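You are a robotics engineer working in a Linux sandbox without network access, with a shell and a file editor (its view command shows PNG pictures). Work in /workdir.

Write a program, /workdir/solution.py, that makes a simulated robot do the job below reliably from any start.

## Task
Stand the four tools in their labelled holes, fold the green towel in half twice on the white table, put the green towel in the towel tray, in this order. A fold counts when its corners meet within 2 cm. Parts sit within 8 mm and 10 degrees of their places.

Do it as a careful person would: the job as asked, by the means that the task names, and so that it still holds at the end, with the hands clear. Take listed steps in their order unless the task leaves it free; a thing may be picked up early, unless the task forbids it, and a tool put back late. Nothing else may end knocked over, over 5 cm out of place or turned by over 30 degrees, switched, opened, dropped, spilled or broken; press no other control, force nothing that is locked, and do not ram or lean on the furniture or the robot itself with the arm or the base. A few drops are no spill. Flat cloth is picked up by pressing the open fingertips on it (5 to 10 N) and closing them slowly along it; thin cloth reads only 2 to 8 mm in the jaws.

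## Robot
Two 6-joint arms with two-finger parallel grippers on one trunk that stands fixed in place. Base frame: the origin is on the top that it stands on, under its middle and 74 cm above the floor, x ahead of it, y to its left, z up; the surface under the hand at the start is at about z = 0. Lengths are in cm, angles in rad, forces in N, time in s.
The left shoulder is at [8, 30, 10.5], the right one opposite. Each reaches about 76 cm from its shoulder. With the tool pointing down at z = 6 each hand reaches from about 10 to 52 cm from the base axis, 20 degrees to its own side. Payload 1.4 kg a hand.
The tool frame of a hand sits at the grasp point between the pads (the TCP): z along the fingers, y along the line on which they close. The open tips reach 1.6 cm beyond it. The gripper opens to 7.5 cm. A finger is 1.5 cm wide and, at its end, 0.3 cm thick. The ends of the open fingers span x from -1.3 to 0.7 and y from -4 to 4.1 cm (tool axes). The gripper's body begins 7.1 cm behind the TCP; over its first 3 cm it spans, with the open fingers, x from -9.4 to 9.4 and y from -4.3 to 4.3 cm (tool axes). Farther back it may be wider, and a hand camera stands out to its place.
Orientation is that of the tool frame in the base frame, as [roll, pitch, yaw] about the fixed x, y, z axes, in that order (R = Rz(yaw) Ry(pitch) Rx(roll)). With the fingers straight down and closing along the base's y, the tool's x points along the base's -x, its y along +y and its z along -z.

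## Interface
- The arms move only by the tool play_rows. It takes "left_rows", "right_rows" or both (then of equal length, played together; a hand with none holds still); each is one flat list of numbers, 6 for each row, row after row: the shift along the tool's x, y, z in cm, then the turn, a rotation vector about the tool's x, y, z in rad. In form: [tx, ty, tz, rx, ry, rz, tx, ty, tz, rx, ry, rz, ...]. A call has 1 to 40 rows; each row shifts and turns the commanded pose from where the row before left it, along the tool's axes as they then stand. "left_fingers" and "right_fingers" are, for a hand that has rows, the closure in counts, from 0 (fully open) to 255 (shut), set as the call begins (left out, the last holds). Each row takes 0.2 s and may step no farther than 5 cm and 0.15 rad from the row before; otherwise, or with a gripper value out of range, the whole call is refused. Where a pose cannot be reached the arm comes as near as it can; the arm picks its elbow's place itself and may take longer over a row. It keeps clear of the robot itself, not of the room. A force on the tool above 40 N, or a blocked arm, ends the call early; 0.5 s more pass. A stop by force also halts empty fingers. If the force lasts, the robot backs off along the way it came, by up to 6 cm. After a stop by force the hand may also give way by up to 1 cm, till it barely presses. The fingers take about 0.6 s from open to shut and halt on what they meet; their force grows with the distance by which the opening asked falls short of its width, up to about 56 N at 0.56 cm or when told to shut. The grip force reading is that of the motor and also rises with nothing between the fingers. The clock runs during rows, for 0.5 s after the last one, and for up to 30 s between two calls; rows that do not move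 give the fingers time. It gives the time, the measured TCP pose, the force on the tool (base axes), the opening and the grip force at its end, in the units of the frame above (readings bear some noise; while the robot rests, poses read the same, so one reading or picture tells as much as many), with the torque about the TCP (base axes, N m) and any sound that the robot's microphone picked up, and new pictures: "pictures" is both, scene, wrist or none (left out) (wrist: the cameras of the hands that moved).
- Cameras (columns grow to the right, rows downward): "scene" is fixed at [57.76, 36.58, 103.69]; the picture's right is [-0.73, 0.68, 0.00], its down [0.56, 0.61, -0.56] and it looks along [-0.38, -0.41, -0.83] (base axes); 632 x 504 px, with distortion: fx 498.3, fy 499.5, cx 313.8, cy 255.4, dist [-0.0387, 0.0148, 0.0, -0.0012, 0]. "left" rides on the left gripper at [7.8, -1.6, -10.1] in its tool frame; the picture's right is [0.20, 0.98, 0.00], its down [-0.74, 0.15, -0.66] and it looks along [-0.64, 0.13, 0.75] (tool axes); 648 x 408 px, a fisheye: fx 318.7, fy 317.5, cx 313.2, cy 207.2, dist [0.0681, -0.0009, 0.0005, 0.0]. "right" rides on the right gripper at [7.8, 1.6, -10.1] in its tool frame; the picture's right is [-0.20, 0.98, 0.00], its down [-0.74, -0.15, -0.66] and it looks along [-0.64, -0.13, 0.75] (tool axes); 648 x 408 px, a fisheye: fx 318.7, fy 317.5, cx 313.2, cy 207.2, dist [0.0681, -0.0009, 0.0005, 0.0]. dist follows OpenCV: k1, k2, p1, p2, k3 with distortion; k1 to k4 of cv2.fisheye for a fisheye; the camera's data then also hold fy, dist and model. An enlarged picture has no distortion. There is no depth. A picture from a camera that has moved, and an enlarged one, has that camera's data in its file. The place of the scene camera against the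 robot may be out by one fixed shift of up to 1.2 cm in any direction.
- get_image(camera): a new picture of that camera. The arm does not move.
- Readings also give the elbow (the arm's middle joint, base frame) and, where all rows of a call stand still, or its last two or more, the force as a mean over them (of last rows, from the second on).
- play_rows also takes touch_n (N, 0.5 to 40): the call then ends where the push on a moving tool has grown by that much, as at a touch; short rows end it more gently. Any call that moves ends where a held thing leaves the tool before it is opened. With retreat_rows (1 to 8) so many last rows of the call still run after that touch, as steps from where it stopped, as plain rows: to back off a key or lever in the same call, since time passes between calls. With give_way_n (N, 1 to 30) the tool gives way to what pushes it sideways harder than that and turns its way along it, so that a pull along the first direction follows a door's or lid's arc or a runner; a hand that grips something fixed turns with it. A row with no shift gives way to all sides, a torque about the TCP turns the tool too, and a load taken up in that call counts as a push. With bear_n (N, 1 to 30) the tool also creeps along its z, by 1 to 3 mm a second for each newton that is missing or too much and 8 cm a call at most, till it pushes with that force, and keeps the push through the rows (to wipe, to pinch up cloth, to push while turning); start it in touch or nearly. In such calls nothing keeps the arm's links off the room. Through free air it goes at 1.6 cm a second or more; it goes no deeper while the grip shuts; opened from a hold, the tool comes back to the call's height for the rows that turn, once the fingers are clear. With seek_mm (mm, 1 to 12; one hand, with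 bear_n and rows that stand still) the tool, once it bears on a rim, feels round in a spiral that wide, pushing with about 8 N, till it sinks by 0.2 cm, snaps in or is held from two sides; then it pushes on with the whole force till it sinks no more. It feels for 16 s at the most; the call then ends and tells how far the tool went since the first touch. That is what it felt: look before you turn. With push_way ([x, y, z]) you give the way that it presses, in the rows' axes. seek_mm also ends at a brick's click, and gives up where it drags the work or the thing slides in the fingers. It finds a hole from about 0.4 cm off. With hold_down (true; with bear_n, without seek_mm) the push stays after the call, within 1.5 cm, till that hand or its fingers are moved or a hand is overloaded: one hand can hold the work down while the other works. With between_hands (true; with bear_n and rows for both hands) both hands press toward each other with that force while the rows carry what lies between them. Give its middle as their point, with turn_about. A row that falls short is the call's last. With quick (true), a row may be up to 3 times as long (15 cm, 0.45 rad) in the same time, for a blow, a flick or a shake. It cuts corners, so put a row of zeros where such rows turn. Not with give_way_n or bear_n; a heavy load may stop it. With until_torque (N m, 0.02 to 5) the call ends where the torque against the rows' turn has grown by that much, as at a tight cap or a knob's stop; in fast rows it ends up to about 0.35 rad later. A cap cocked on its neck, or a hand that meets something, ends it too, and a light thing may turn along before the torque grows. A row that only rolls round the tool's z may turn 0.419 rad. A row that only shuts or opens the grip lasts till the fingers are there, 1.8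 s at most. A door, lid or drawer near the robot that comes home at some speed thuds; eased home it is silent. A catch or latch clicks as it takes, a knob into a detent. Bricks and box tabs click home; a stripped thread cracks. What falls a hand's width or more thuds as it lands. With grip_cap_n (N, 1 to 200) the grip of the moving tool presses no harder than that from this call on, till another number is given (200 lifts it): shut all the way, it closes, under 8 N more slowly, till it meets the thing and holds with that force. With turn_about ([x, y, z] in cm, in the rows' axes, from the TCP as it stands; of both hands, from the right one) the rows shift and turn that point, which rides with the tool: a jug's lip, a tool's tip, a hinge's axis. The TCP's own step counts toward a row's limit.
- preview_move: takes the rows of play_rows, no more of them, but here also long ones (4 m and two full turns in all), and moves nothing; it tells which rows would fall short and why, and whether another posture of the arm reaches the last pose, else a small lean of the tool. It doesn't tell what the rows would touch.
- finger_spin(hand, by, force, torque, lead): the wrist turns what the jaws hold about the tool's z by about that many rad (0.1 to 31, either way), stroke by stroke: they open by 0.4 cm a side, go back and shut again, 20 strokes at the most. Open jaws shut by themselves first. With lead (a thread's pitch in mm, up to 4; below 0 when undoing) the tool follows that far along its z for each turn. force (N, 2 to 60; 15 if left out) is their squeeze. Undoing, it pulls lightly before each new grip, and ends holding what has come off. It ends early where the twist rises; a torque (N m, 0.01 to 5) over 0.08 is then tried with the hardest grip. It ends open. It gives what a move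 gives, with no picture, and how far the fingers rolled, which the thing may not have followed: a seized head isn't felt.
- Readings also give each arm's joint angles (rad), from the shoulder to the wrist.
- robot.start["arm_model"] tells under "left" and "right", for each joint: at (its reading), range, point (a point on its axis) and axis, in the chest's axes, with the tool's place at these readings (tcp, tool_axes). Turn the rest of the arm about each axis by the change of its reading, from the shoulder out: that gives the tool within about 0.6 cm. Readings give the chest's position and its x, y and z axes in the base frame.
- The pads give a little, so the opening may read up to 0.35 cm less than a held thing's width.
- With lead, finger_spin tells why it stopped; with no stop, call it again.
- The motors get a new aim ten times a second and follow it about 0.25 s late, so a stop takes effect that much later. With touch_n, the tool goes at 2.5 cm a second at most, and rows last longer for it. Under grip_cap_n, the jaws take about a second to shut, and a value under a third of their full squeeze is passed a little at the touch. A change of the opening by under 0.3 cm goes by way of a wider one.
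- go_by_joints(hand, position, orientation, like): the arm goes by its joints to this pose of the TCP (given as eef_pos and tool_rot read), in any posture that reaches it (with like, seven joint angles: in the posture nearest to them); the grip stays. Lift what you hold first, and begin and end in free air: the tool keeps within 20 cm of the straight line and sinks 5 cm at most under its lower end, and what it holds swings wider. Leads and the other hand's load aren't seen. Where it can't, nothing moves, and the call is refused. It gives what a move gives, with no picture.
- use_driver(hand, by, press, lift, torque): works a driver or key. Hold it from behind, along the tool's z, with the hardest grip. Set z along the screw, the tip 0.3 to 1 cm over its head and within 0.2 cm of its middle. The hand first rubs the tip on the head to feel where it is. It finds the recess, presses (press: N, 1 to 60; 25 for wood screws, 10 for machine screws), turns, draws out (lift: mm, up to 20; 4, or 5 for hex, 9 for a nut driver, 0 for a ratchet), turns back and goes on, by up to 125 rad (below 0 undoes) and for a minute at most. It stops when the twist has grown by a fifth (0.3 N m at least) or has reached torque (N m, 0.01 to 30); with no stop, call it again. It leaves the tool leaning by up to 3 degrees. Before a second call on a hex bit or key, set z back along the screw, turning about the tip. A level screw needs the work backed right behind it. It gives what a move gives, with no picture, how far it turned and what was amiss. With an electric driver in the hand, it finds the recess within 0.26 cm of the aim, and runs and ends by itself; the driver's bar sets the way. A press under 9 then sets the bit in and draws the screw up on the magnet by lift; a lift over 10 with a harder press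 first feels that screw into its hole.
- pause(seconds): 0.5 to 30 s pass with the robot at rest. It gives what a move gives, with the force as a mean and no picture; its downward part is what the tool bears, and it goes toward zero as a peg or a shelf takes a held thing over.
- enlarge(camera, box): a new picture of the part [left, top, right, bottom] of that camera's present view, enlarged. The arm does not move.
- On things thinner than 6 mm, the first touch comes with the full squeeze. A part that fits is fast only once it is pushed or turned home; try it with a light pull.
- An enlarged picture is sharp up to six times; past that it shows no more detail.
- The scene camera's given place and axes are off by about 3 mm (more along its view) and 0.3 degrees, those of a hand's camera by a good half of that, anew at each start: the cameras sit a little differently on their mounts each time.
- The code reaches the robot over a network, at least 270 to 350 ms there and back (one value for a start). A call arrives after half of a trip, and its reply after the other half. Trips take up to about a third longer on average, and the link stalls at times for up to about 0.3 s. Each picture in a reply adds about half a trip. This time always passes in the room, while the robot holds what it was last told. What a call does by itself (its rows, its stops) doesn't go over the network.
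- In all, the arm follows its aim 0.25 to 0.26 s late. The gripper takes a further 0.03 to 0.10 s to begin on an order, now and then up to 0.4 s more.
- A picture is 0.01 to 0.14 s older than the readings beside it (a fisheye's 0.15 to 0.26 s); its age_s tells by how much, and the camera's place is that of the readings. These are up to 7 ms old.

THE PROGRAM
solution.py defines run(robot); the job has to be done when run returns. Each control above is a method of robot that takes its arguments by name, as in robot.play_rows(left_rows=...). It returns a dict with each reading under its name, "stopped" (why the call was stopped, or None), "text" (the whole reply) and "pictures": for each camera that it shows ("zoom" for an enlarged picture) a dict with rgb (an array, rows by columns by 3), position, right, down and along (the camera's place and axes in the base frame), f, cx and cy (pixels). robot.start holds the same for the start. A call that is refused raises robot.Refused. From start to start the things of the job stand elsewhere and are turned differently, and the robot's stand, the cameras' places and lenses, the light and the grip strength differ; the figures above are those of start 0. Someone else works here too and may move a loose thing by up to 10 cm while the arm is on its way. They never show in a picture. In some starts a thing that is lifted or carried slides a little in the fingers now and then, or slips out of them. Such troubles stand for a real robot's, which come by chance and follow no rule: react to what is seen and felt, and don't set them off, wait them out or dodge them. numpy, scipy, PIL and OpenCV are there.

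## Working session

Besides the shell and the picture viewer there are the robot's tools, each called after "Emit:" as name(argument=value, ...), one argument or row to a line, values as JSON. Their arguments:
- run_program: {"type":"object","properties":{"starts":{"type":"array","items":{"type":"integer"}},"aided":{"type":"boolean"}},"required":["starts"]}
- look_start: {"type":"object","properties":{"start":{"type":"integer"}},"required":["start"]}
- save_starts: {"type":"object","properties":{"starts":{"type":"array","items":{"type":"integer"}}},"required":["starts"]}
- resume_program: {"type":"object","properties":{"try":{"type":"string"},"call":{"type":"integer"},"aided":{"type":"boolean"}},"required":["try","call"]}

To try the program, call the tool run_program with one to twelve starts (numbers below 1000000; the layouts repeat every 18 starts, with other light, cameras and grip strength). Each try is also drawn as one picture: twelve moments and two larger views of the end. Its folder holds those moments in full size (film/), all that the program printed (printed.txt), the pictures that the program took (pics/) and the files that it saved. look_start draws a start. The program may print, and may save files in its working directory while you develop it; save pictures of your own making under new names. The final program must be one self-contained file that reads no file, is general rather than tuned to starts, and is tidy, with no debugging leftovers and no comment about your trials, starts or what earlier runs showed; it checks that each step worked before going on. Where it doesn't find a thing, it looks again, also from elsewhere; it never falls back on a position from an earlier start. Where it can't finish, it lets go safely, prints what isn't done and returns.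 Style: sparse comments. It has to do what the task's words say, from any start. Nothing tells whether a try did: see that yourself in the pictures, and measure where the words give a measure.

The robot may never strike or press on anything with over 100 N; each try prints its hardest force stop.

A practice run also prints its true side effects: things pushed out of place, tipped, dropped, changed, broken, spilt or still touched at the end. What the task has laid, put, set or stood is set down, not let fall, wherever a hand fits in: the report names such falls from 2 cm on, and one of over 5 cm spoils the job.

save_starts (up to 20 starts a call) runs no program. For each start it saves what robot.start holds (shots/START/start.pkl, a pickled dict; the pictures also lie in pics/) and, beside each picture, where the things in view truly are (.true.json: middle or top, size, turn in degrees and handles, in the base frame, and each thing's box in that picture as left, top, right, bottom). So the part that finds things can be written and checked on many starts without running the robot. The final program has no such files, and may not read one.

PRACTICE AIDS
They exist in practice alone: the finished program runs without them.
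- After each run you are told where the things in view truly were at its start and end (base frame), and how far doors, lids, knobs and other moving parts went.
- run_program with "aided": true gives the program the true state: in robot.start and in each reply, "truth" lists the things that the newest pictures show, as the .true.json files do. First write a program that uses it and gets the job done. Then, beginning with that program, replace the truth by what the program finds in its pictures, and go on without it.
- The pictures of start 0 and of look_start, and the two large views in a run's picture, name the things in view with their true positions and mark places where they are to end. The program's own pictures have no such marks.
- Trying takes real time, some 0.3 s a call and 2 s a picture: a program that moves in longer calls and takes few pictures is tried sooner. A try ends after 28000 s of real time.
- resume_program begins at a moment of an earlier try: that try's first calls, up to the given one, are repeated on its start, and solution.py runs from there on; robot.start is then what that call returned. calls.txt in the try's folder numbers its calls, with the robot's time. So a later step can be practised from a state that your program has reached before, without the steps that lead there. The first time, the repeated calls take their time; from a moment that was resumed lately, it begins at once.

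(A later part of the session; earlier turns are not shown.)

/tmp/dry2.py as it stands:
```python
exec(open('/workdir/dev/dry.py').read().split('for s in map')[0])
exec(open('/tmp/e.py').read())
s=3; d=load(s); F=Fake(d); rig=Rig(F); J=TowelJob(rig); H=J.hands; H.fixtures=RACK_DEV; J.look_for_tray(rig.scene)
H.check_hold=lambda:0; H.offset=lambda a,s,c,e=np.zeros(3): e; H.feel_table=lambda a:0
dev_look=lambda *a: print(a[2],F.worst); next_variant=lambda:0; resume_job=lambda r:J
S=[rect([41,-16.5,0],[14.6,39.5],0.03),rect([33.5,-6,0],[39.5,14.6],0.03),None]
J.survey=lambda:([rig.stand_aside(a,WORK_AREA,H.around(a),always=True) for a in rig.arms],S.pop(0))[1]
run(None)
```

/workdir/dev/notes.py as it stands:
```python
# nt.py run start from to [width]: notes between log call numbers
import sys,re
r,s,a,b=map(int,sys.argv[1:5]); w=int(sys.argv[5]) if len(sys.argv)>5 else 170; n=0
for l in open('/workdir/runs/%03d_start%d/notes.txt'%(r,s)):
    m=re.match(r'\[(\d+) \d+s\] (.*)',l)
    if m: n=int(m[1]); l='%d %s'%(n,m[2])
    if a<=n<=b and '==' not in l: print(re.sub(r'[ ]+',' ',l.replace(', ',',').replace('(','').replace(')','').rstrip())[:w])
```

```bash
cd /workdir && cat src/50_tools.py
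```

```text
PAD = vec(-0.3, 0, 0)
TOOL_GRIP_N = 45
HOLE_SEARCH = [(0, 0), (0, 0), (-0.35, 0), (0.35, 0), (0, 0.3), (0, -0.3), (-0.7, 0), (0.7, 0),
               (-0.4, 0.35), (0.4, -0.35), (0.4, 0.35), (-0.4, -0.35), (-1.05, 0), (1.05, 0)]


def aligning(a, b):
    """The least rotation that takes direction a to direction b."""
    axis = np.cross(a, b)
    return turn(unit(axis) * np.arctan2(norm(axis), a @ b))


def tool_in_hand(pose, hand):
    return Pose(hand.to_local(pose.pos), hand.rot.T @ pose.rot)


def hand_holding(pose, held):
    rot = pose.rot @ held.rot.T
    return Pose(pose.pos - rot @ held.pos, rot)


def load_of(tool, held):
    heights = np.linspace(tool.radius, tool.length - tool.radius, 7)
    return held.to_world(heights[:, None] * UP), np.full(len(heights), tool.radius)


def upright_at(point):
    return [Pose(point, turn(UP * yaw)) for yaw in np.radians(np.arange(0, 360, 10))]


class TopGrip:
    """Takes a standing tool from above."""

    def __init__(self, tool, yaw, tilt, cost):
        self.tool, self.yaw, self.tilt, self.cost = tool, yaw, tilt, cost
        self.jaws, self.rise = 2 * tool.radius + 2.4, tool.length - tool.grip + 3.2

    def pose(self, where, tilt=None):
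        rot = pointing(self.yaw, self.tilt if tilt is None else tilt)
        return Pose(where.to_world(self.tool.grip * UP) - rot @ PAD, rot)


class SideGrip:
    """Takes a lying tool, the fingers slanting toward its foot (or its head if reversed), tips just off the table."""

    def __init__(self, tool, along, tilt, cost, lean=0.0, reverse=False):
        self.tool, self.along, self.tilt, self.cost, self.lean, self.reverse = tool, along, tilt, cost, lean, reverse
        self.jaws, self.rise = 2 * tool.radius + 2.2, tool.radius + 3.8

    def pose(self, where, tilt=None):
        yaw = bearing(where.rot[:, 2]) + (0 if self.reverse else np.pi)
        rot = turn(self.lean * where.rot[:, 2]) @ pointing(yaw, self.tilt if tilt is None else tilt)
        tips = where.to_world((self.along + 0.4) * UP) - UP * min(self.tool.radius - 0.1 - 2 * abs(self.lean), 1.2)
        return Pose(tips - min((rot @ vec(x, 0, z) for x, z, _ in FINGER[:2]), key=lambda tip: tip[2]), rot)


class Transfer:
    """A way to move a tool: the grip, the hand's pose at the far end and the least room at either end."""

    def __init__(self, grip=None, goal=None, room=-9.0, score=-99.0):
        self.grip, self.goal, self.room, self.score = grip, goal, room, score


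def best_of(transfers):
    return max(transfers, key=lambda transfer: transfer.score, default=Transfer())


class ToolJob:
    def __init__(self, rig):
        self.rig, self.arm = rig, rig.right
        self.rack, self.loose, self.placed, self.held = None, {}, {}, None
        self.handled, self.sightings, self.failures = [], [], dict.fromkeys(TOOLS, 0)

    def others(self, tool=None):
        return {other: pose for other, pose in {**self.loose, **self.placed}.items() if other is not tool}

    def obstacles(self, without=None):
        found = [rod(pose.to_world(0.5 * UP), pose.to_world((tool.length - tool.radius + 0.2) * UP), tool.radius)
                 for tool, pose in self.others(without).items()]
        return found + ([] if self.rack is None else [block(self.rack, RACK_SOLIDS[1][0])])

    def space(self, opening, without=None, held=None):
        return Space(self.arm, self.obstacles(without), opening, held and load_of(without, held))

    def mouth(self, tool):
        return self.rack.to_world(HOLES[tool.hole])

    def views(self):
        """Pictures of the table with the doubt in their camera's place, the handiest first."""
        for middle, half in (((29, -41), (20, 21)), ((28, 5), (22, 28)), ((0, -45), (16, 18))):
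            spots = Map(np.subtract(middle, half), np.add(middle, half), 5.0).points(2)
            self.rig.stand_aside(self.arm, spots, self.obstacles())
            yield self.rig.zoom(box_corners(at(middle, 5), at(half, 5))), 0.0
        for yaw, reach in ((-0.6, 22), (-1.1, 18), (0.1, 24), (0.9, 24), (-0.4, 33), (-1.7, 18)):
            lookout = Pose(self.arm.base + reach * heading(yaw) + 22 * UP, pointing(yaw, 0.4))
            self.rig.travel(self.space(FULL_OPENING), lookout, jaws=FULL_OPENING, rest=1)
            yield self.rig.hand_view(self.arm), 0.5

    def survey(self):
        """Finds the rack and every tool that is not yet in its hole."""
        self.loose = {}
        for view, doubt in self.views():
            for tool in [tool for tool in (CLEANER, GLUE, NEEDLES, BRUSH) if tool not in self.others()]:
                seat = self.rack and Pose(self.mouth(tool) - HOLE_DEPTH * UP, np.eye(3))
                if seat and tool in self.handled and stands_in_hole(view, tool, seat, self.others()):
                    self.placed[tool] = seat
                elif (pose := find_tool(view, tool, self.others(), doubt, self.rack)) is not None:
                    self.loose[tool] = pose
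            self.rack = self.rack or find_rack(view, self.others(), doubt)
            if self.rack is not None and len(self.others()) == len(TOOLS):
                break
        note("survey", {t.name: (p.to_world([0, 0, t.length / 2]), round(np.degrees(bearing(p.rot[:, 2])) + 90)) for t, p in self.loose.items()}, [t.name for t in self.placed])
        if self.rack is None:
            raise Failed("the rack is not to be seen")

    def room_to_pick(self, grip):
        grasp = grip.pose(self.loose[grip.tool])
        if min(self.arm.margin(grasp), self.arm.margin(grasp.raised(grip.rise))) < 0.04:
            return -9.0
        space = self.space(grip.jaws, grip.tool)
        return min(space.room(grasp.raised(height)) for height in (0, 2, grip.rise))

    def best_goal(self, tool, held, places, roll=0.0):
        """The best hand pose that brings the held tool to one of the places."""
        space, options = self.space(2 * tool.radius + 1.6, tool), []
        for place in places:
            goal = hand_holding(place, held)
            depth = HOLE_DEPTH if place.pos[2] > HOLE_DEPTH else 0
            spare = min(self.arm.margin(goal.raised(height)) for height in (-depth, 1))
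            if spare > 0.03:
                room = min(space.room(goal.raised(height)) for height in (0.2 - depth, -depth / 3, 1.5))
                score = min(room, 1.5) + 3 * min(spare, 0.12) - 0.2 * abs(self.arm.inverse(goal)[5] - roll)
                if not is_standing(place):
                    score -= abs(wrap(bearing(-place.rot[:, 2]) - bearing(goal.pos - self.arm.base)))
                options.append(Transfer(None, goal, room, score))
        return best_of(options)

    def plan(self, groups, places):
        """The best transfer by the roomiest grip of any of the groups."""
        options = []
        for grips in groups:
            room, grip = max(((min(self.room_to_pick(grip), 1.6), grip) for grip in grips),
                             key=lambda option: option[0] - option[1].cost)
            if room > 0:
                where = self.loose[grip.tool]
                grasp = grip.pose(where)
                end = self.best_goal(grip.tool, tool_in_hand(where, grasp), places, self.arm.inverse(grasp)[5])
                options.append(Transfer(grip, end.goal, min(room, end.room), room - grip.cost + end.score))
        return best_of(options)

    def free_spots(self, tool):
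        spots = [vec(x, y, 0) for x in range(28, 41, 4) for y in range(-48, -23, 4)]
        towel = find_towel(self.rig.scene)
        gaps = self.obstacles(tool) + [lambda spot: -towel.depth(spot)] * bool(towel)
        return sorted(spots, key=lambda spot: 0.1 * norm(spot - [34, -38, 0]) - min(12, *(g(spot) for g in gaps)))[:2]

    def standing_places(self, tool):
        return [place for spot in self.free_spots(tool) for place in upright_at(spot)]

    def lying_places(self, tool):
        spot = self.free_spots(tool)[0] + tool.radius * UP
        inward = bearing(self.arm.base - spot) + np.linspace(-1.5, 1.5, 11)
        return [lying(spot - tool.length / 2 * heading(direction), direction) for direction in inward]

    def plan_upright(self, tool):
        """Into its hole, or first onto the table for a fallen tool that can stand there."""
        where = self.loose[tool]
        if is_standing(where):
            outward = bearing(where.pos - self.arm.base)
            groups = [[TopGrip(tool, outward + off, tilt, 0.4 * abs(off) + 1.5 * tilt)
                       for off in np.radians(np.arange(-90, 91, 15))] for tilt in (0, 0.15, 0.3, 0.45)]
        else:
            spots = (4.8, 5.5) if tool is BRUSH else (tool.grip - 0.7,)
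            groups = [[SideGrip(tool, along, tilt, 0.7 - tilt)] for tilt in (0.68, 0.6, 0.52, 0.4) for along in spots]
        direct = is_standing(where) or tool is BRUSH
        return self.plan(groups, upright_at(self.mouth(tool)) if direct else self.standing_places(tool))

    def plan_clearing(self, tool):
        """To a spot where the hand has room to take the lying tool at a slant."""
        ways = list(product((0.45, 0.3, 0.6, 0.15), (0, 0.25, -0.2, 0.5), (0, 0.14, -0.14)))
        groups = [[SideGrip(tool, tool.length * part, tilt, abs(tilt) + abs(part - 0.45) + 2 * abs(lean), lean, reverse)
                   for part, tilt, lean in ways] for reverse in (False, True)]
        return self.plan(groups, self.lying_places(tool))

    def sight_hole(self, tool, entry):
        """Where the hole is by this posture's own readings, which err alike each time."""
        above, jaws = self.arm.eased(entry.raised(1.0), 0.02), 2 * tool.radius + 2.2
        self.rig.travel(self.space(max(jaws, self.arm.opening)), above, jaws=jaws)
        self.rig.settle({self.arm: above}, 0.5)
        view = self.rig.hand_view(self.arm)
        guess, spread, blurs = self.rack, vec(0.8, 0.8, 0.5, 0.03, 0.03, 0.05), (14, 8, 4, 2)
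        for hand, rack in self.sightings:
            if hand.angle_to(above) < 0.9:
                guess, spread, blurs = rack, vec(0.2, 0.2, 0.1, 0.006, 0.006, 0.012), (7, 3)
        cue = rack_cue(view, {other: Pose(guess.to_world(self.rack.to_local(pose.pos)), guess.rot @ self.rack.rot.T @ pose.rot)
                              for other, pose in self.others().items()})
        rack = fit_pose([cue], guess, spread, blurs)
        found = {other.hole: find_hole(view, rack, other.hole, 0.7) for other in TOOLS if other not in self.placed}
        holes = [hole for hole, (centre, contrast) in found.items()
                 if contrast > 0.35 and view.shows(view.project(centre), 22)]
        if holes:
            marks = Landmarks(view, HOLES[holes], view.project([found[hole][0] for hole in holes]))
            rack = fit_pose([cue, marks], guess, spread, (3,), start=rack)
        mouth, contrast = find_hole(view, rack, tool.hole)
        note("hole", tool.name, holes, mouth - self.mouth(tool), mouth - rack.to_world(HOLES[tool.hole]), np.degrees(rack.rot[:2, 2]), contrast, np.round(cue.agreement(rack), 2))
        if contrast < 0.25 and cue.agreement(rack)[0] < 0.92:
            self.sightings = []
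            raise Failed(f"the hole for the {tool.name} is not to be seen")
        self.sightings.append((above, rack))
        return mouth, unit(mouth - view.pos), unit(UP + rack.rot[:, 2])

    def pick(self, grip):
        rig, arm, tool = self.rig, self.arm, grip.tool
        where = self.loose[tool]
        lookouts = [arm.eased(grip.pose(where, tilt).raised(grip.rise), 0.02) for tilt in (0.25, grip.tilt)]
        space = self.space(max(arm.opening, grip.jaws))
        steeper = grip.tilt > 0.35 and lookouts[0] is not None and space.room(lookouts[0]) > 1.5
        rig.travel(space, lookouts[0 if steeper else 1], jaws=grip.jaws, rest=1)
        seen = find_tool(rig.hand_view(arm), tool, self.others(tool), 0.5, self.rack, where.rot[:, 2])
        note("seen", tool.name, seen and (seen.to_world(tool.grip * UP) - where.to_world(tool.grip * UP), np.degrees(seen.rot[:, 2] - where.rot[:, 2])))
        if seen is None or norm(seen.pos - where.pos) > 2.5 or seen.rot[:, 2] @ where.rot[:, 2] < 0.95:
            raise Failed(f"the {tool.name} is no longer where it was")
        grasp = grip.pose(seen)
        if is_standing(where):
            rig.go(arm, grasp.raised(grip.rise - 0.5), grasp.raised(1.0), step=1.2, touch_n=12)
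            rig.settle({arm: grasp}, 0.12)
        else:
            rig.go(arm, grasp.raised(grip.rise - 1.5), grasp.raised(1.0), step=1.2)
            rig.settle({arm: grasp.raised(1.0)}, 0.15)
            if rig.go(arm, grasp.raised(-2.0 if tool.radius < 1.2 else 0), step=0.2, touch_n=4)["stopped"]:
                note("table at", arm.pose.pos - grasp.pos, arm.force)
                seen = seen.raised(arm.pose.pos[2] - grasp.pos[2])
        self.handled.append(tool)
        rig.go(arm, arm.pose, jaws=0, grip_cap_n=TOOL_GRIP_N, rest=6)
        note("gripped", arm.opening, arm.pose.pos - grasp.pos, arm.force)
        self.check_hold(tool)
        held, width = tool_in_hand(seen, arm.pose), arm.opening
        rig.go(arm, arm.pose.raised(3), step=1.0, rest=2)
        if arm.opening < width - 0.2:
            rig.go(arm, arm.pose.raised(-3), step=0.25, touch_n=4)
            raise Failed(f"the {tool.name} has slid in the fingers")
        self.held = held
        del self.loose[tool]

    def holds(self, tool):
        return abs(self.arm.opening + 0.1 - 2 * tool.radius) < 0.55

    def check_hold(self, tool):
        if not self.holds(tool):
            raise Failed(f"the {tool.name} is not in the fingers")

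    def sight_held(self, tool):
        """Looks at how the tool sits in the fingers, which centre it between them."""
        self.check_hold(tool)
        view, hand, held = self.rig.hand_view(self.arm), self.arm.pose, self.held
        slanted = held.rot[2, 2] > -0.8
        pinch = held.to_local(vec(0, 0, 1) if slanted else PAD)[2]
        pivot = held.to_world(pinch * UP)
        guess = held.turned(aligning(held.rot[:, 2], unit(held.rot[:, 2] * [1, 0, 1])), pivot).moved([0, -pivot[1], 0])
        view.pos, view.rot = guess.to_local(hand.to_local(view.pos)), guess.rot.T @ hand.rot.T @ view.rot
        cue = tool_cue(view, tool, np.zeros(3), {})
        spread = [0, 0.15, 0.2, 0, 0.03, 0.05] if slanted else [0.2, 0.2, 0.2, 0.015, 0.015, 0]
        seen = fit_tool(cue, Pose(np.zeros(3), np.eye(3)), pinch, spread, (10, 5, 2.5, 1.5))
        note("held", guess.pos, seen.pos, np.degrees(seen.rot[:2, 2]), np.round(cue.agreement(seen), 2))
        self.held = Pose(guess.to_world(seen.pos), guess.rot @ seen.rot) if cue.agreement(seen)[0] > 0.6 else guess

    def carry(self, tool, goal):
        self.check_hold(tool)
        self.rig.travel(self.space(self.arm.opening, tool, self.held), self.arm.eased(goal, 0.02), step=2.5, rest=1)

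    def plumb(self, rot, foot, normal=UP):
        """The hand's pose, turned about as rot, with the held tool upright and its foot at this point."""
        rot = aligning(rot @ self.held.rot[:, 2], normal) @ rot
        return Pose(foot - rot @ self.held.pos, rot)

    def insert(self, tool, rot, mouth, sight, normal):
        """A camera is least sure along its line of sight; where the foot meets the rack, that doubt is settled."""
        rig, arm = self.rig, self.arm
        self.carry(tool, self.plumb(rot, mouth + 2.2 * UP))
        across = unit(rot[:, 1] * [1, 1, 0])
        for attempt, (ahead, aside) in enumerate(HOLE_SEARCH):
            if attempt % 6 < 2:
                self.sight_held(tool)
            entry = self.plumb(rot, mouth + ahead * np.cross(across, UP) + aside * across, normal)
            if attempt == 0:
                rig.go(arm, arm.eased(entry.moved(1.5 * normal), 0.01), entry.moved(0.8 * normal), step=0.6, swing=0.05)
            rig.settle({arm: entry.moved(0.8 * normal)})
            rig.go(arm, arm.pose.moved(-(HOLE_DEPTH + 2.5) * normal), step=0.3, touch_n=8)
            depth = (entry.pos - arm.pose.pos) @ normal
            note("lowered", depth, arm.force, arm.opening, truth_of(tool))
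            if attempt == 0 and depth < 1.6:
                mouth = mouth - sight * depth / (sight @ normal)
            elif 0.7 < depth < HOLE_DEPTH - 0.5:
                rig.go(arm, arm.pose, rest=10, bear_n=8, push_way=(-normal @ arm.pose.rot).tolist())
                depth = (entry.pos - arm.pose.pos) @ normal
                note("pushed", depth, arm.pose.pos - entry.pos, arm.force, arm.opening, truth_of(tool))
            self.check_hold(tool)
            if depth > HOLE_DEPTH - 1.0:
                return
            rig.go(arm, arm.eased(arm.pose.moved((max(depth, 0) + 0.9) * normal), 0.01), step=0.6, rest=1)
        raise Failed(f"the {tool.name} does not go into its hole")

    def let_go(self):
        rig, arm = self.rig, self.arm
        self.held = None
        rig.go(arm, arm.pose, jaws=min(arm.opening + 1.6, FULL_OPENING), rest=3)
        away = UP if arm.pose.rot[2, 2] < -0.75 else unit(0.3 * UP - arm.pose.rot[:, 2])
        path = [arm.eased(arm.pose.moved(distance * away), 0.02) for distance in (1.2, 2.4, 3.6)]
        rig.go(arm, arm.pose, *takewhile(bool, path), step=1.5)

    def set_down(self, tool, goal):
        self.carry(tool, goal.raised(2.0))
        if is_standing(Pose(goal.pos, goal.rot @ self.held.rot)):
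            foot = goal.to_world(self.held.pos)
            self.sight_held(tool)
            goal = self.plumb(goal.rot, foot)
            self.rig.go(self.arm, goal.raised(1.5), step=0.6, swing=0.05)
        self.rig.go(self.arm, goal.raised(-1.8), step=0.25, touch_n=4)
        note("set down", self.arm.pose.pos - goal.pos, truth_of(tool))
        self.let_go()

    def free_hand(self, tool):
        """Sets down what is still in the fingers."""
        if self.held is None or not self.holds(tool):
            return self.let_go()
        ends = [] if tool is BRUSH else [self.best_goal(tool, self.held, self.standing_places(tool))]
        if not ends or ends[0].room < 0.3:
            ends.append(self.best_goal(tool, self.held, self.lying_places(tool)))
        if best_of(ends).goal is None:
            raise Failed(f"there is no place to set the {tool.name} down")
        self.set_down(tool, best_of(ends).goal)

    def choose(self):
        """Tools on the rack come first, then standing ones, since they are in the way of the others."""
        def rank(tool):
            where = self.loose[tool]
            return self.failures[tool] // 2, where.pos[2] < RACK_TOP, not is_standing(where), tool is BRUSH

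        plans = {}
        for tool in [tool for tool in TOOLS if tool in self.loose and rank(tool) == min(map(rank, self.loose))]:
            plans[tool] = self.plan_upright(tool)
            if plans[tool].room > 0.9:
                break
        return max(plans.items(), key=lambda item: item[1].room)

    def advance(self, tool, plan):
        standing = is_standing(self.loose[tool])
        note("plan", tool.name, plan.room, plan.grip and {k: round(v, 2) for k, v in vars(plan.grip).items() if k != "tool"}, plan.goal and self.arm.inverse(plan.goal))
        direct = standing or tool is BRUSH
        if not standing and plan.room < (0.9 if self.handled.count(tool) % 3 < 2 else 0.1):
            clearing = self.plan_clearing(tool)
            note("clearing", clearing.room, clearing.grip and {k: round(v, 2) for k, v in vars(clearing.grip).items() if k != "tool"})
            if clearing.room > plan.room:
                plan, direct = clearing, False
        if plan.room < 0.1:
            raise Failed(f"there is no room to move the {tool.name}")
        if not direct:
            self.pick(plan.grip)
            return self.set_down(tool, plan.goal)
        hole = self.sight_hole(tool, plan.goal)
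        self.pick(plan.grip)
        self.insert(tool, plan.goal.rot, *hole)
        seat = Pose(self.arm.pose.to_world(self.held.pos), self.arm.pose.rot @ self.held.rot)
        self.let_go()
        if not stands_in_hole(self.rig.hand_view(self.arm), tool, seat, self.others()):
            self.loose[tool] = seat
            raise Failed(f"the {tool.name} does not seem to stand in its hole")
        self.placed[tool] = Pose(self.mouth(tool) - HOLE_DEPTH * UP, aligning(seat.rot[:, 2], UP) @ seat.rot)

    def run(self):
        for _ in range(20):
            if len(self.placed) < len(TOOLS):
                self.survey()
            if not self.loose or min(self.failures[tool] for tool in self.loose) >= 5:
                break
            tool, plan = self.choose()
            try:
                self.advance(tool, plan)
            except Failed as problem:
                print("Trying again:", problem)
                self.failures[tool] += 1
                self.free_hand(tool)

    def undone(self):
        return [f"the {tool.name} is not in its hole" for tool in TOOLS if tool not in self.placed]
```

```bash
cd /workdir && cat src/40_things.py src/24_room.py src/00_head.py
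```

```text
class Tool:
    """Its frame sits in the middle of its foot, z along the tool."""

    def __init__(self, name, colour, radius, length, solids, grip, hole):
        self.name, self.colour, self.radius, self.length = name, colour, radius, length
        self.solids, self.grip, self.hole = solids, grip, hole
        self.points = np.vstack([points for points, _ in solids])
        self.colour_middle = np.mean(next(points for points, coloured in solids if coloured), 0)


CLEANER = Tool("plate cleaner", "teal", 1.75, 11.6,
               [(lathe((0, 1.5), (0.3, 1.75), (4.15, 1.75)), 0), (lathe((4.15, 1.75), (7.1, 1.75)), 1),
                (lathe((7.1, 1.75), (7.7, 1.7), (8.3, 1.35), (8.7, 0.9)), 0), (lathe((8.7, 0.92), (10.05, 0.92)), 1),
                (lathe((10.05, 0.33), (11.3, 0.33), (11.6, 0.1)), 1)], 7.0, 0)
GLUE = Tool("bed glue", "purple", 1.3, 9.2,
            [(lathe((0, 1.3), (1.4, 1.3)), 0), (lathe((1.4, 1.3), (9.05, 1.3), (9.2, 1.15)), 1)], 7.6, 1)
NEEDLES = Tool("needle tube", "orange", 0.9, 7.4,
               [(lathe((0, 0.75), (0.15, 0.9), (6.35, 0.9)), 1), (lathe((6.35, 0.95), (7.4, 0.95)), 0)], 6.3, 2)
BRUSH = Tool("brush", "red", 0.7, 13.0,
             [(lathe((0, 0.55), (0.15, 0.7), (9.0, 0.7)), 1), (box_corners([-0.35, 0, 11], [0.35, 0.65, 2]), 1),
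              (box_corners([0.6, 0, 11.15], [0.6, 0.5, 1.65]), 0)], 7.5, 3)
TOOLS = (NEEDLES, GLUE, CLEANER, BRUSH)

# Rack frame: on the table under the block's middle, x toward the labels, y from the widest hole to the narrowest.
RACK_TOP, HOLE_DEPTH = 3.4, 3.0
HOLES = np.array([[0, y, RACK_TOP] for y in (-6.72, -1.87, 2.63, 7.03)])
HOLE_RADII = (1.9, 1.45, 1.06, 0.86)
RACK_SOLIDS = [(box_corners([0.95, 0, 0.15], [3.38, 9.75, 0.15]), 1),
               (np.vstack([box_corners([0, 0, RACK_TOP / 2], half + (RACK_TOP / 2,))
                           for half in ((2.4, 8.95), (2.1, 9.25))]), 1)]


def lying(foot, direction):
    along = heading(direction)
    return Pose(foot, np.column_stack([UP, np.cross(along, UP), along]))


def is_standing(pose):
    return pose.rot[2, 2] > 0.7


def hidden_by(view, others, point):
    """What the hand, and those tools that are nearer than the point, may hide."""
    masks = [grown(view.covered_by(pose.to_world(tool.points)), 0.4 * view.scale(pose.pos))
             for tool, pose in others.items() if norm((pose.pos - view.pos)[:2]) < norm((point - view.pos)[:2])]
    return np.any(masks + [view.blind], 0)


def tool_cue(view, tool, point, others):
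    scale = view.scale(point)
    mask = grown(colour_mask(view, tool.colour), 2 + 0.1 * scale) & colour_mask(view, tool.colour, 0.6)
    mask = closed(mask, 1 + 0.2 * scale)
    return Silhouette(view, tool.solids, mask, hidden_by(view, others, point) & ~grown(mask, 1))


def fit_tool(cue, guess, height, spread, blurs=(6, 3, 1.5)):
    """Fits the tool's pose, turning it about the point this high on its axis."""
    lift = vec(0, 0, height)
    shifted = Silhouette(cue.view, [(points - lift, coloured) for points, coloured in cue.solids], cue.mask, cue.hidden)
    pose = fit_pose([shifted], Pose(guess.to_world(lift), guess.rot), spread, blurs)
    return Pose(pose.to_world(-lift), pose.rot)


def find_tool(view, tool, others, doubt=0.0, rack=None, likely=UP):
    """The tool's pose on the table or the rack, or None; doubt (cm) is that of the camera's height."""
    best, least = None, 0.6
    for blob in blobs(closed(colour_mask(view, tool.colour), 3) & ~view.blind, 25)[:4]:
        pixels = pixels_of(blob)
        middle = view.on_level(pixels.mean(0), tool.colour_middle[2])
        flat = view.on_level(pixels, RACK_TOP + tool.radius)
        if rack is None or block(rack, RACK_SOLIDS[1][0])(flat.mean(0)) > tool.radius + 0.1:
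            flat = view.on_level(pixels, tool.radius)
        guesses = [] if tool is BRUSH else [Pose(at(middle, 0), np.eye(3))]
        axis = bearing(np.linalg.eigh(np.cov(flat[:, :2].T))[1][:, 1])
        for direction in (axis, axis + np.pi):
            guesses.append(lying(flat.mean(0) - tool.colour_middle[2] * heading(direction), direction))
        for guess in guesses:
            scale = view.scale(guess.pos)
            if not on_table(guess.to_world(tool.colour_middle), -3 * doubt) or len(pixels) < 1.5 * scale ** 2:
                continue
            cue = tool_cue(view, tool, guess.pos, others)
            spread = [2, 2, doubt, 0.06 * doubt, 0.06 * doubt, 0 if is_standing(guess) else 0.5]
            pose = fit_tool(cue, guess, tool.length / 2, spread, (0.6 * scale, 0.25 * scale, 1.5))
            overlap, in_sight = cue.agreement(pose)
            score = overlap + 0.08 * pose.rot[:, 2] @ likely - max(0, 0.6 - in_sight)
            if score > least and abs(pose.pos[2] - guess.pos[2]) < 3:
                best, least = pose, score
        if least > 0.85:
            break
    return best


def stands_in_hole(view, tool, seat, others):
    cue = tool_cue(view, tool, seat.pos, others)
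    sunk, showing = (view.covered_by(seat.to_world(lathe((low, tool.radius + 0.4), (high, tool.radius + 0.4))))
                     for low, high in ((-1, HOLE_DEPTH + 1), (HOLE_DEPTH + 1, tool.length + 1)))
    cue.hidden |= sunk & ~showing
    pose = fit_tool(cue, seat, HOLE_DEPTH, [0.1, 0.1, 0.5, 0.03, 0.03, 0])
    note("in hole?", tool.name, pose.pos - seat.pos, np.degrees(pose.rot[:2, 2]), np.round(cue.agreement(pose), 2))
    return cue.agreement(pose)[0] > 0.55 and norm(pose.pos - seat.pos) < 1.5 and pose.rot[2, 2] > 0.97


def rack_cue(view, others):
    blue = ndimage.binary_fill_holes(closed(colour_mask(view, "blue"), 3))
    unsure = (hsv_of(view)[2] < 0.13) | view.blind
    for tool, pose in others.items():
        unsure |= grown(view.covered_by(pose.to_world(tool.points)), 0.8 * view.scale(pose.pos))
    return Silhouette(view, RACK_SOLIDS, blue, unsure & ~blue)


def hole_contrast(view, rack, hole, shifts):
    """How much darker it is inside the hole's rim than outside, for each shift of the hole along the rack's top."""
    shade = np.log(cv2.GaussianBlur(view.rgb[..., :2].mean(2).astype(np.float32), (0, 0), 0.7) + 6)
    inner, outer = (view.project(rack.to_world(HOLES[hole] + shifts[:, None] + lathe((0, radius))))
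                    for radius in (HOLE_RADII[hole] - 0.14, HOLE_RADII[hole] + 0.04))
    in_sight = sample(colour_mask(view, "blue").astype(np.float32), outer)
    steps = np.tanh((sample(shade, outer) - sample(shade, inner)) / 0.8)
    return (steps * in_sight).mean(1) / np.maximum(in_sight.mean(1), 0.5)


def find_hole(view, rack, hole, slack=0.5):
    steps = np.arange(-slack, slack, 0.025)
    shifts = np.array([[x, y, 0] for x in steps for y in steps])
    contrast = hole_contrast(view, rack, hole, shifts)
    shift = shifts[contrast >= contrast.max() - 0.03].mean(0)
    return rack.to_world(HOLES[hole] + shift), float(contrast.max())


def find_rack(view, others, doubt=0.0):
    cue = rack_cue(view, others)
    for blob in blobs(cue.mask & (hsv_of(view)[1] > 0.4), 200)[:3]:
        flat = view.on_level(pixels_of(blob), RACK_TOP / 2)
        if not on_table(flat.mean(0)):
            continue
        across = bearing(np.linalg.eigh(np.cov(flat[:, :2].T))[1][:, 0])
        poses = [fit_pose([cue], Pose(at(flat.mean(0), 0), turn(UP * yaw)),
                          [3, 3, doubt, 0.08 * doubt, 0.08 * doubt, 0.3], (10, 6, 3, 1.5))
                 for yaw in (across, across + np.pi)]
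        scores = [np.mean([find_hole(view, pose, hole, 0.3)[1] for hole in range(len(HOLES))]) for pose in poses]
        pose = poses[int(np.argmax(scores))]
        note("rack", pose.pos, np.round(scores, 2), cue.agreement(pose)[0])
        if cue.agreement(pose)[0] > 0.8 and max(scores) > 0.1:
            return pose
    return None


FULL_OPENING = 7.5
TABLE_LOW, TABLE_HIGH = vec(-19, -63.5), vec(50, 35.5)
# Finger plate outline in the tool frame: x, z and thickness.
FINGER = np.array([[0.6, 1.6, 0.3], [-0.9, 1.6, 0.3], [-2.4, 0, 0.6], [-4.2, -2, 1.2], [-6.6, -4, 1.9],
                   [-9.5, -5.3, 2.4], [-9.5, -6.8, 2.4], [0.7, -6.8, 2.4], [0.7, -5.3, 2.4], [0.6, -0.5, 0.7]])
PALM = box_corners([-4.4, 0, -7.3], [5.1, 4.3, 1.1])


def finger_points(opening, side, plate=FINGER):
    x, z, thickness = plate.T
    return np.vstack([np.c_[x, side * (opening / 2 + outer * thickness), z] for outer in (0, 1)])


def hand_balls(arm, opening):
    """Centres and radii of balls that outline the hand, in the tool frame."""
    rim = np.vstack([np.linspace(a, b, 4)[1:] for a, b in zip(FINGER, np.roll(FINGER, 1, 0))])
    plate = np.vstack([rim, [[-1, -1, 0.9], [-1.5, -3, 1.6], [-3.5, -3.5, 1.8], [-2, -5, 2.3], [-5, -5, 2.3]]])
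    palm = np.array([[x, y, -7.3] for x in np.linspace(-8.4, -0.4, 5) for y in np.linspace(-3.2, 3.2, 4)])
    camera = vec(8.6, 1.7 * arm.sign[0], -10.7)
    parts = [(finger_points(opening, 1, plate), 0), (finger_points(opening, -1, plate), 0), (palm, 1.1),
             (np.linspace([-4.4, 0, -10], [-4.4, 0, -17], 3), 3.5), (np.linspace([-1, 0, -11.8], camera, 6), 0.6),
             (camera[None], 1.9)]
    return np.vstack([p for p, _ in parts]), np.concatenate([np.full(len(p), r) for p, r in parts])


def link_balls(arm, joints):
    shoulder, elbow, pitch, wrist = arm.chain(joints)
    motor = wrist + 5.8 * turn(UP * joints[0]) @ turn([0, sum(joints[1:4]), 0]) @ UP
    centres = np.vstack([np.linspace(shoulder, elbow, 6), np.linspace(elbow, pitch, 6)[1:], wrist, motor])
    return centres, vec(4.5, 4, 4, 4, 4, 5.5, 5.5, 5, 4, 4, 4.3, 3.8, 4.5)


def all_balls(arm, pose):
    hand, links = hand_balls(arm, arm.opening), link_balls(arm, arm.inverse(pose))
    return np.vstack([pose.to_world(hand[0]), links[0]]), np.r_[hand[1], links[1]]


def from_segment(points, a, b):
    along = np.clip((points - a) @ (b - a) / max((b - a) @ (b - a), 1e-9), 0, 1)
    return np.linalg.norm(points - a - along[..., None] * (b - a), axis=-1)


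def rod(a, b, radius):
    return lambda points: from_segment(points, np.asarray(a, float), np.asarray(b, float)) - radius


def block(pose, corners):
    middle, half = corners.mean(0), np.ptp(corners, axis=0) / 2

    def distance(points):
        out = abs(pose.to_local(points) - middle) - half
        return np.linalg.norm(np.maximum(out, 0), axis=-1) + np.minimum(out.max(-1), 0)
    return distance


def walls(points):
    return (points[..., :2] - TABLE_LOW).min(-1) + 0.5


def on_table(points, margin=0.0):
    return np.all((points[..., :2] > TABLE_LOW + margin) & (points[..., :2] < TABLE_HIGH - margin), -1)


class Space:
    """The room that an arm, with what it holds, has among the obstacles."""

    def __init__(self, arm, obstacles=(), opening=FULL_OPENING, load=None):
        self.arm = arm
        self.obstacles = [walls, rod([0, 0, 0], [0, 0, 90], 3.0), rod([0, 0, 0], [0, 0, 5], 5.0), *obstacles]
        self.centres, self.radii = hand_balls(arm, opening)
        self.bulky = self.centres[:, 2] < -3
        if load is not None:
            self.centres, self.radii = np.vstack([self.centres, load[0]]), np.r_[self.radii, load[1]]
            self.bulky = np.r_[self.bulky, np.zeros(len(load[1]), bool)]

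    def room(self, pose):
        arm = self.arm
        if arm.margin(pose) < 0:
            return -9.0
        hand, joints = pose.to_world(self.centres), arm.inverse(pose)
        links, radii = link_balls(arm, joints)
        points = np.vstack([hand, links])
        outside = np.min([obstacle(points) for obstacle in self.obstacles], 0) - np.r_[self.radii, radii]
        own = np.minimum(rod(arm.base, arm.base + 10 * UP, 5.0)(hand), rod(*arm.chain(joints)[:2], 5.3)(hand))
        return float(min(outside.min(), 2 * (own - self.radii).min(), (hand[:, 2] - self.radii)[self.bulky].min()))

    def route(self, goal, wanted=2.0):
        """Up, across by the joints and down again, no higher or wider than needed."""
        arm, best = self.arm, (-9.0, None)
        if goal is None or arm.margin(goal) < 0:
            raise Failed(f"out of the {arm.name} hand's reach")
        start = arm.forward(np.clip(arm.joints, arm.low + 0.002, arm.high - 0.002))
        ends = [(end, max(self.room(end), 0.3)) for end in (start, goal)]

        def spare(pose):
            needs = [room + 0.15 * norm((pose.pos - end.pos)[:2]) for end, room in ends]
            return self.room(pose) - min(wanted, *needs)

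        def column(end):
            poses = [end] + [arm.eased(end.raised(height)) for height in range(3, 22, 3)]
            return list(takewhile(lambda pose: pose is end or pose is not None and spare(pose) > -0.3, poses))

        rise, fall = column(start), column(goal)
        for up, down, out in sorted(product(range(len(rise)), range(len(fall)), (0, 2, 4, -2)), key=norm):
            middle = (arm.inverse(rise[up]) + arm.inverse(fall[down])) / 2
            via = arm.forward(middle + 0.1 * out * vec(0, 1, -1, 0, 0, 0))
            if spare(via) < best[0]:
                continue
            across = arm.sweep(rise[up], via)[1:] + arm.sweep(via, fall[down])[1:-1]
            least = min(map(spare, across))
            if least > best[0] + 0.1:
                best = least, rise[1:up + 1] + across + fall[down::-1]
            if least > -0.1:
                break
        note("route", up, down, out, best[0]) if best[0] < -0.1 else 0
        if best[1] is None or min(map(self.room, best[1][1:-1]), default=1) < min(0.1, self.room(start)):
            raise Failed(f"no clear way for the {arm.name} hand")
        return best[1]


from contextlib import suppress
from itertools import combinations, product, takewhile

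import numpy as np
import cv2
from scipy import ndimage
from scipy.optimize import least_squares
from scipy.spatial.distance import cdist
from scipy.spatial.transform import Rotation

UP = np.array([0.0, 0.0, 1.0])


class Failed(Exception):
    pass


def vec(*values):
    return np.array(values, float)


def norm(v):
    return float(np.linalg.norm(v))


def unit(v):
    v = np.asarray(v, float)
    return v / np.maximum(np.linalg.norm(v, axis=-1, keepdims=True), 1e-9)


def at(xy, z):
    return vec(xy[0], xy[1], z)


def heading(angle):
    return vec(np.cos(angle), np.sin(angle), 0)


def bearing(v):
    return float(np.arctan2(v[1], v[0]))


def wrap(angle, period=2 * np.pi):
    return (angle + period / 2) % period - period / 2


def turn(rotvec):
    return cv2.Rodrigues(np.asarray(rotvec, float))[0]


def rotvec(matrix):
    return Rotation.from_matrix(matrix).as_rotvec()
```

```bash
cd /workdir && python3 dev/sm.py 068 2>&1 | cut -c1-900
```

```text
72: @89 UNRAVEL g.33 <out of the left hand's reach> @117 UNRAVEL g.33 c148:0.15 span158:32.1 @166 UNRAVEL g.23 c191:0.22 span196:45.4 <the towel is out of reach> @208 SMOOTH <the towel is out of reach> @216 SMOOTH <the towel is out of reach> @224 SMOOTH <the towel is out of reach> @232 SMOOTH <the towel is out of reach> @240 UNRAVEL g.18 c269:0.20 span274:45.4 g.2 @311 FOLD_ONCE g.18,.16 <the towel did not come to lie flat> @369 FOLD_ONCE g.19,.16 @457 FOLD_TWICE g.22,.25 @550 PUT_AWAY max 2.0 2.0 real time 2000 cpu 53
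73: <the brush is no longer where it was> @109 UNRAVEL g.19 c132:0.20 span138:45.4 @146 SMOOTH g.38,.22 @177 FOLD_ONCE <the towel is out of reach> @185 FOLD_ONCE <the towel is out of reach> @193 FOLD_ONCE <the towel is out of reach> @201 FOLD_ONCE <the towel is out of reach> @209 SMOOTH g.38,.28 @241 UNRAVEL g.21 c267:0.18 span275:45.0 @283 UNRAVEL g.17 c312:0.19 span317:45.6 g.18 @355 FOLD_ONCE g.15,.17 <the towel did not come to lie flat> @415 FOLD_ONCE g.16,.2 <the towel did not come to lie flat> @499 FOLD_ONCE g.17,.13 <the towel did not come to lie flat> @559 FOLD_ONCE g.16,.16 @611 FOLD_TWICE max 39.6 39.6 real time 1965 cpu 59
74: @97 UNRAVEL g.27 c127:0.21 span136:41.3 @144 UNRAVEL g.23 c171:0.02 c185:0.20 span191:45.4 @199 SMOOTH g.31,.22 @230 FOLD_ONCE g.16,.19 <the towel did not come to lie flat> @313 FOLD_ONCE g.18,.25 <the towel did not come to lie flat> @397 FOLD_ONCE g.19,.3 <the towel did not come to lie flat> @480 FOLD_ONCE g.2,.16 <the towel did not come to lie flat> @563 SMOOTH g.17,.23 @596 FOLD_ONCE max 39.6 39.6 real time 1967 cpu 55
75: <stopped in row 18 (right hand): the held thing> <the plate cleaner is no longer where it was> <the plate cleaner is no longer where it was> <the plate cleaner is no longer where it was> <the plate cleaner is no longer where it was> NOTDONE NOTDONE NOTDONE max 23.3 23.3 real time 324 cpu 25
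76: <stopped in row 8 (right hand): the held thing > @115 UNRAVEL g.26 c145:0.07 span151:45.2 @159 SMOOTH g.34,.23 @193 FOLD_ONCE g.18,.14 @281 FOLD_TWICE g.27,.26 @368 PUT_AWAY g.39,.32 @454 LIES_IN_TRAY max 0.7 0.9 real time 1474 cpu 41
77: @89 UNRAVEL g.26 c116:0.24 span122:45.4 @130 SMOOTH g.26,.31 @162 UNRAVEL g.27 c192:0.19 span198:45.3 @206 SMOOTH g.26,.32 @240 UNRAVEL g.39 c272:0.27 span283:42.8 @291 UNRAVEL g.27 c317:0.27 span322:45.6 @330 UNRAVEL max 48.4 48.4 real time 1387 cpu 31
78: @124 UNRAVEL g.21 c152:0.20 span157:45.7 @165 SMOOTH g.24,.19 @197 FOLD_ONCE g.17,.19 <the towel did not come to lie flat> @256 FOLD_ONCE g.0,.17 <the left hand does not hold the towel> @310 SMOOTH g.44,.24 @339 SMOOTH g.36,.02 <the right hand does not hold the towel> @368 UNRAVEL g.34 c393:0.21 span401:43.3 @409 UNRAVEL g.29 c439:0.22 span444:45.4 @452 UNRAVEL g.19 c482:0.26 span487:45.7 @495 SMOOTH g.21,.34 @524 FOLD_ONCE g.17,.19 <the towel did not come to lie flat> @602 FOLD_ONCE max 41.7 41.7 real time 1927 cpu 52
79: @87 UNRAVEL g.17 c113:0.07 span120:45.5 @128 FOLD_ONCE g.18,.11 @213 FOLD_TWICE g.27,.25 @319 PUT_AWAY g.29,.33 @382 LIES_IN_TRAY max 1.6 1.6 real time 1222 cpu 37
80: @94 UNRAVEL g.22 c125:0.20 span130:45.7 @138 SMOOTH g.39,.2 @182 FOLD_ONCE g.19,.17 <the towel did not come to lie flat> @240 FOLD_ONCE g.13,.14 <the towel did not come to lie flat> @322 FOLD_ONCE g.15,.0 <the right hand does not hold the towel> @418 SMOOTH g.19,.26 @470 FOLD_ONCE g.19,.16 @537 FOLD_TWICE g.23,.23 @628 PUT_AWAY g.25,.38 @738 LIES_IN_TRAY max 0.6 0.6 real time 2102 cpu 67
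81: @90 UNRAVEL g.19 c121:0.19 span128:45.2 @136 UNRAVEL g.0 <the right hand does not hold the towel> @156 UNRAVEL g.0 <the right hand does not hold the towel> @175 UNRAVEL g.25 c202:0.21 span209:45.0 <the towel is out of reach> @221 UNRAVEL max 43.6 43.6 real time 787 cpu 22
82: @109 UNRAVEL g.15 c134:0.00 c146:0.22 span152:45.7 @160 SMOOTH g.2,.21 @191 FOLD_ONCE g.11,.16 <the towel did not come to lie flat> @269 FOLD_ONCE g.17,.17 @336 FOLD_TWICE g.22,.2 @448 PUT_AWAY <the towel is no longer as it was> @476 PUT_AWAY <the towel is no longer as it was> @481 PUT_AWAY <the towel is no longer as it was> @486 PUT_AWAY g.42,.16 @595 LIES_IN_TRAY max 11.1 11.1 real time 1777 cpu 58
83: @87 UNRAVEL g.18 c113:0.16 span118:45.5 @126 UNRAVEL g.19 c152:0.01 c165:0.17 span170:45.6 @178 SMOOTH g.0,.36 <the left hand does not hold the towel> @201 SMOOTH g.23,.3 @233 UNRAVEL g.16 c268:0.00 c280:0.22 span290:45.1 @298 UNRAVEL g.16 c322:0.19 span327:45.2 @335 UNRAVEL max 46.9 46.9 real time 1271 cpu 29
```

```bash
cd /workdir && cat dev/e26.py; cat dev/sm.py; cat dev/at.py; ls dev; cat build.py
```

```text
MAX_HUNTS = 4; MAX_REAL = 1900; VERBOSE = True
# compact story of the towel part of each start of a run
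import sys,glob,re
for d in sorted(glob.glob('/workdir/runs/%03d_*'%int(sys.argv[1]))):
    if len(sys.argv)>2 and d.split('start')[1] not in sys.argv[2:]: continue
    out=[]; on=False
    for l in open(d+'/notes.txt'):
        m=re.match(r'\[(\d+) \d+s\] (.*)',l); n,t=(m[1],m[2]) if m else ('',l.strip())
        if 'TOOLS DONE' in t or t.startswith('=='): on=True
        if t.startswith('Trying') or t.startswith('Giving'): out.append('<'+t[14:60]+'>')
        if not on: continue
        if t.startswith('=='):
            if out and out[-1].startswith('@'+n+' '): out.pop()
            out.append('@%s %s'%(n,t.split()[1].replace('lay_by_','').upper()))
        elif t.startswith('gripped'): out.append('g'+re.match(r'gripped \[(.*?)\]',t)[1].replace('0.','.').replace(' ',''))
        elif t.startswith('hangs'):
            z=[round(c[2]) for c in eval(t[t.index('['):])] if '[' in t else ''; out.append('h%d:%.0f%s'%(int(n),float(t.split()[1]),str(z).replace(' ','')))
        elif t.startswith('caught'): out.append('c%s:%s'%(n,t.split()[1]))
        elif t.startswith('span'): out.append('span%s:%.1f'%(n,float(t.split()[1])))
        elif t.startswith('END'): out.append(t[t.index('max'):] if 'max' in t else t)
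        elif t.startswith('Not done'): out.append('NOTDONE')
    print(d.split('start')[1]+':',' '.join(out)[:1500])
# exec this; state(run,start,n) puts the fake robot into the logged state and gives the towel's shape in the last zoom
_a=sys.argv if 'sys' in dir() else None
import sys; _a=sys.argv; sys.argv=['x']
exec(open('/workdir/dev/dry2.py').read()); sys.argv=_a
_logs={}
def state(run,start,n):
    global F,rig,J,H
    if (run,start) not in _logs: _logs.clear(); _logs[run,start]=readlog((run,start),False)
    L=_logs[run,start]
    def dec(p): return dict(p,rgb=cv2.imdecode(p['rgb'],1))
    setup(start%18); rig.scene=View(dec(L[0][3]['pictures']['scene']))
    k=next(i for i,e in enumerate(L) if i and 'scene' in e[3]['pictures'])
    for i,e in enumerate(L[:n+1]):
        for a in [*rig.arms,*F.arms.values()]: a.read(e[3])
        if i==k: F.start={'pictures':{'scene':dec(e[3]['pictures']['scene'])}}; rig.calibrate_scene()
        if 'zoom' in e[3]['pictures']: z=e[3]['pictures']['zoom']
    return find_towel(rig.from_scene(dec(z)))
70_hands_old.txt
_all.py
_e.py
a1.py
a10.py
a11.py
a12.py
a13.py
a14.py
a15.py
a16.py
a17.py
a18.py
a19.py
a2.py
a20.py
a21.py
a22.py
a23.py
a24.py
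a25.py
a26.py
a27.py
a28.py
a29.py
a3.py
a30.py
a31.py
a32.py
a33.py
a34.py
a4.py
a5.py
a6.py
a7.py
a8.py
a9.py
at.py
b1.py
b2.py
b3.py
dry.py
dry2.py
e1.py
e10.py
e11.py
e12.py
e13.py
e14.py
e15.py
e16.py
e17.py
e18.py
e19.py
e2.py
e20.py
e21.py
e22.py
e23.py
e24.py
e25.py
e26.py
e27.py
e28.py
e29.py
e3.py
e30.py
e31.py
e32.py
e4.py
e5.py
e6.py
e7.py
e8.py
e9.py
ed.py
f2.py
ft.py
last.sh
lib.py
lm.py
log.py
mz.py
notes.py
pn.py
queue.txt
rd.py
shapes.py
shapes_63.pkl
shapes_67.pkl
sm.py
src_049
src_050
src_056
src_059
src_063
src_065
src_067
src_before_flip
tp.py
x.py
import glob,sys,re
# build.py final | build.py dev [experiment file]
src=''.join(open(f).read() for f in sorted(glob.glob('/workdir/src/*.py')))
if sys.argv[1]=='final':
    src=''.join(l for l in src.splitlines(True) if not re.match(r'\s*note\(',l) and not l.rstrip().endswith('#DEV'))
    src=src.rstrip()+'\n'
else:
    src+=open('/workdir/dev/log.py').read()
    if len(sys.argv)>2: src+='\n'+open(sys.argv[2]).read()
    src+='''
_run = run
def run(robot):
    global ROBOT
    ROBOT = Logged(robot); t = _tm.time()
    import contextlib
    with open('notes.txt', 'w', buffering=1) as f, contextlib.redirect_stdout(f):
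        try: pick_variant(); _run(ROBOT)
        except Stop: print('STOPPED')
        finally: print('END', *spread4(), 'real time %.0f cpu %.0f' % (_tm.time() - t, _tm.process_time()))
    print(spread4()[-1])
'''
compile(src,'solution.py','exec')
open('/workdir/solution.py','w').write(src)
```

```bash
cd /workdir && python3 dev/notes.py 68 72 194 218 260; echo; python3 dev/notes.py 68 73 175 187 260; echo; python3 dev/notes.py 68 81 207 222 260
```

```text
195 taut? 43.224 [-0.46 1.38]
196 taut? 45.404 [ 0.32 -1.08]
196 span 45.404 [[45.5,-10.0,3.8],[39.5,7.0,26.9],[49.0,-21.5,5.5],[54.1,-39.1,27.4]]
198 635 [[16.7,0.9],50,[29.9,-42.8],50,[44.1,-19.6],94,[42.0,-6.9],92] [[42.3,-7.0,0.1],[16.3,2.4,2.7],[44.6,-19.9,0.1],[30.4,-43.8,2.5]],0.56,3.4
198 flaps [[41.97,-6.9 ],[ 30.15,-43.66],1,np.False_,0.031,0.1]
202 match [ 0.9 -2.7] 0.965
Trying again: the towel is out of reach
208 670 [[30.1,-44.2],48,[44.3,-20.0],93,[41.9,-7.5],96,[14.5,0.4],86] [[42.4,-7.7,0.1],[14.4,0.4,0.1],[44.7,-20.3,0.1],[30.5,-44.0,1.1]],0.57,2.8
208 flaps [[41.93,-7.51],[ 30.12,-44.22],1,np.False_,0.038,0.1]
211 match [ 0.5 -2.2] 0.974
212 match [0.5 0.2] 0.941
Trying again: the towel is out of reach
216 670 [[30.1,-44.2],48,[44.3,-20.0],93,[41.9,-7.5],96,[14.5,0.4],86] [[42.4,-7.7,0.1],[14.4,0.4,0.1],[44.7,-20.3,0.1],[30.5,-44.0,1.1]],0.57,2.8
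216 flaps [[41.92,-7.51],[ 30.12,-44.22],1,np.False_,0.038,0.1]

177 656 [[26.9,-37.8],92,[44.5,-34.2],94,[35.0,3.4],97,[23.6,-0.1],109] [[33.2,1.8,0.3],[34.9,3.5,0.1],[44.6,-34.6,0.1],[36.8,-36.8,0.3]],0.53,3.6
177 end [35.12 3.79 0. ] [ 44.96 -34.32 0. ] [ 40.04 -15.27 0.25] [[33.2,1.8,0.3],[34.9,3.5,0.1],[44.6,-34.6,0.1],[36.8,-36.8,0.3]]
180 match [ 1.7 -3.8] 0.946
181 match [ 0.9 -0.4] 0.946
Trying again: the towel is out of reach
185 656 [[26.9,-37.8],92,[44.5,-34.2],94,[35.0,3.4],97,[23.6,-0.1],109] [[33.2,1.8,0.3],[34.9,3.5,0.1],[44.6,-34.6,0.1],[36.8,-36.8,0.3]],0.53,3.6
185 end [35.13 3.75 0. ] [ 44.97 -34.32 0. ] [ 40.05 -15.29 0.25] [[33.2,1.8,0.3],[34.9,3.5,0.1],[44.6,-34.6,0.1],[36.8,-36.8,0.3]]

207 taut? 42.048 [-0.52 2.32]
208 taut? 43.705 [-0.26 1.38]
209 taut? 45.022 [-0.76 0.97]
209 span 45.022 [[45.8,-11.7,4.6],[39.4,5.7,27.7],[51.8,-26.9,13.4],[53.3,-41.0,28.8]]
211 671 [[29.2,-44.6],41,[38.1,-29.4],116,[42.9,-9.8],94,[16.6,1.0],95] [[43.0,-9.5,0.1],[16.7,1.5,2.0],[38.5,-28.9,0.6],[28.8,-44.7,2.4]],0.54,3.9
211 flaps [[42.92,-9.76],[ 29.99,-43.77],1,np.False_,0.099,-0.59]
215 match [ 0.7 -2.2] 0.948
Trying again: the towel is out of reach
221 688 [[28.0,-45.1],61,[38.7,-30.2],131,[43.3,-10.8],91,[15.0,-3.2],86] [[43.2,-10.6,0.1],[14.6,-2.9,0.2],[39.1,-29.6,0.4],[27.1,-44.7,1.2]],0.57,3.7
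221 flaps []
STOPPED
END rel [[12.2,11.4,-0.4],[-16.4,19.1,-0.3],[8.1,-7.6,-0.1],[-3.9,-22.8,0.7]] max 43.6 43.6 real time 787 cpu 22
```

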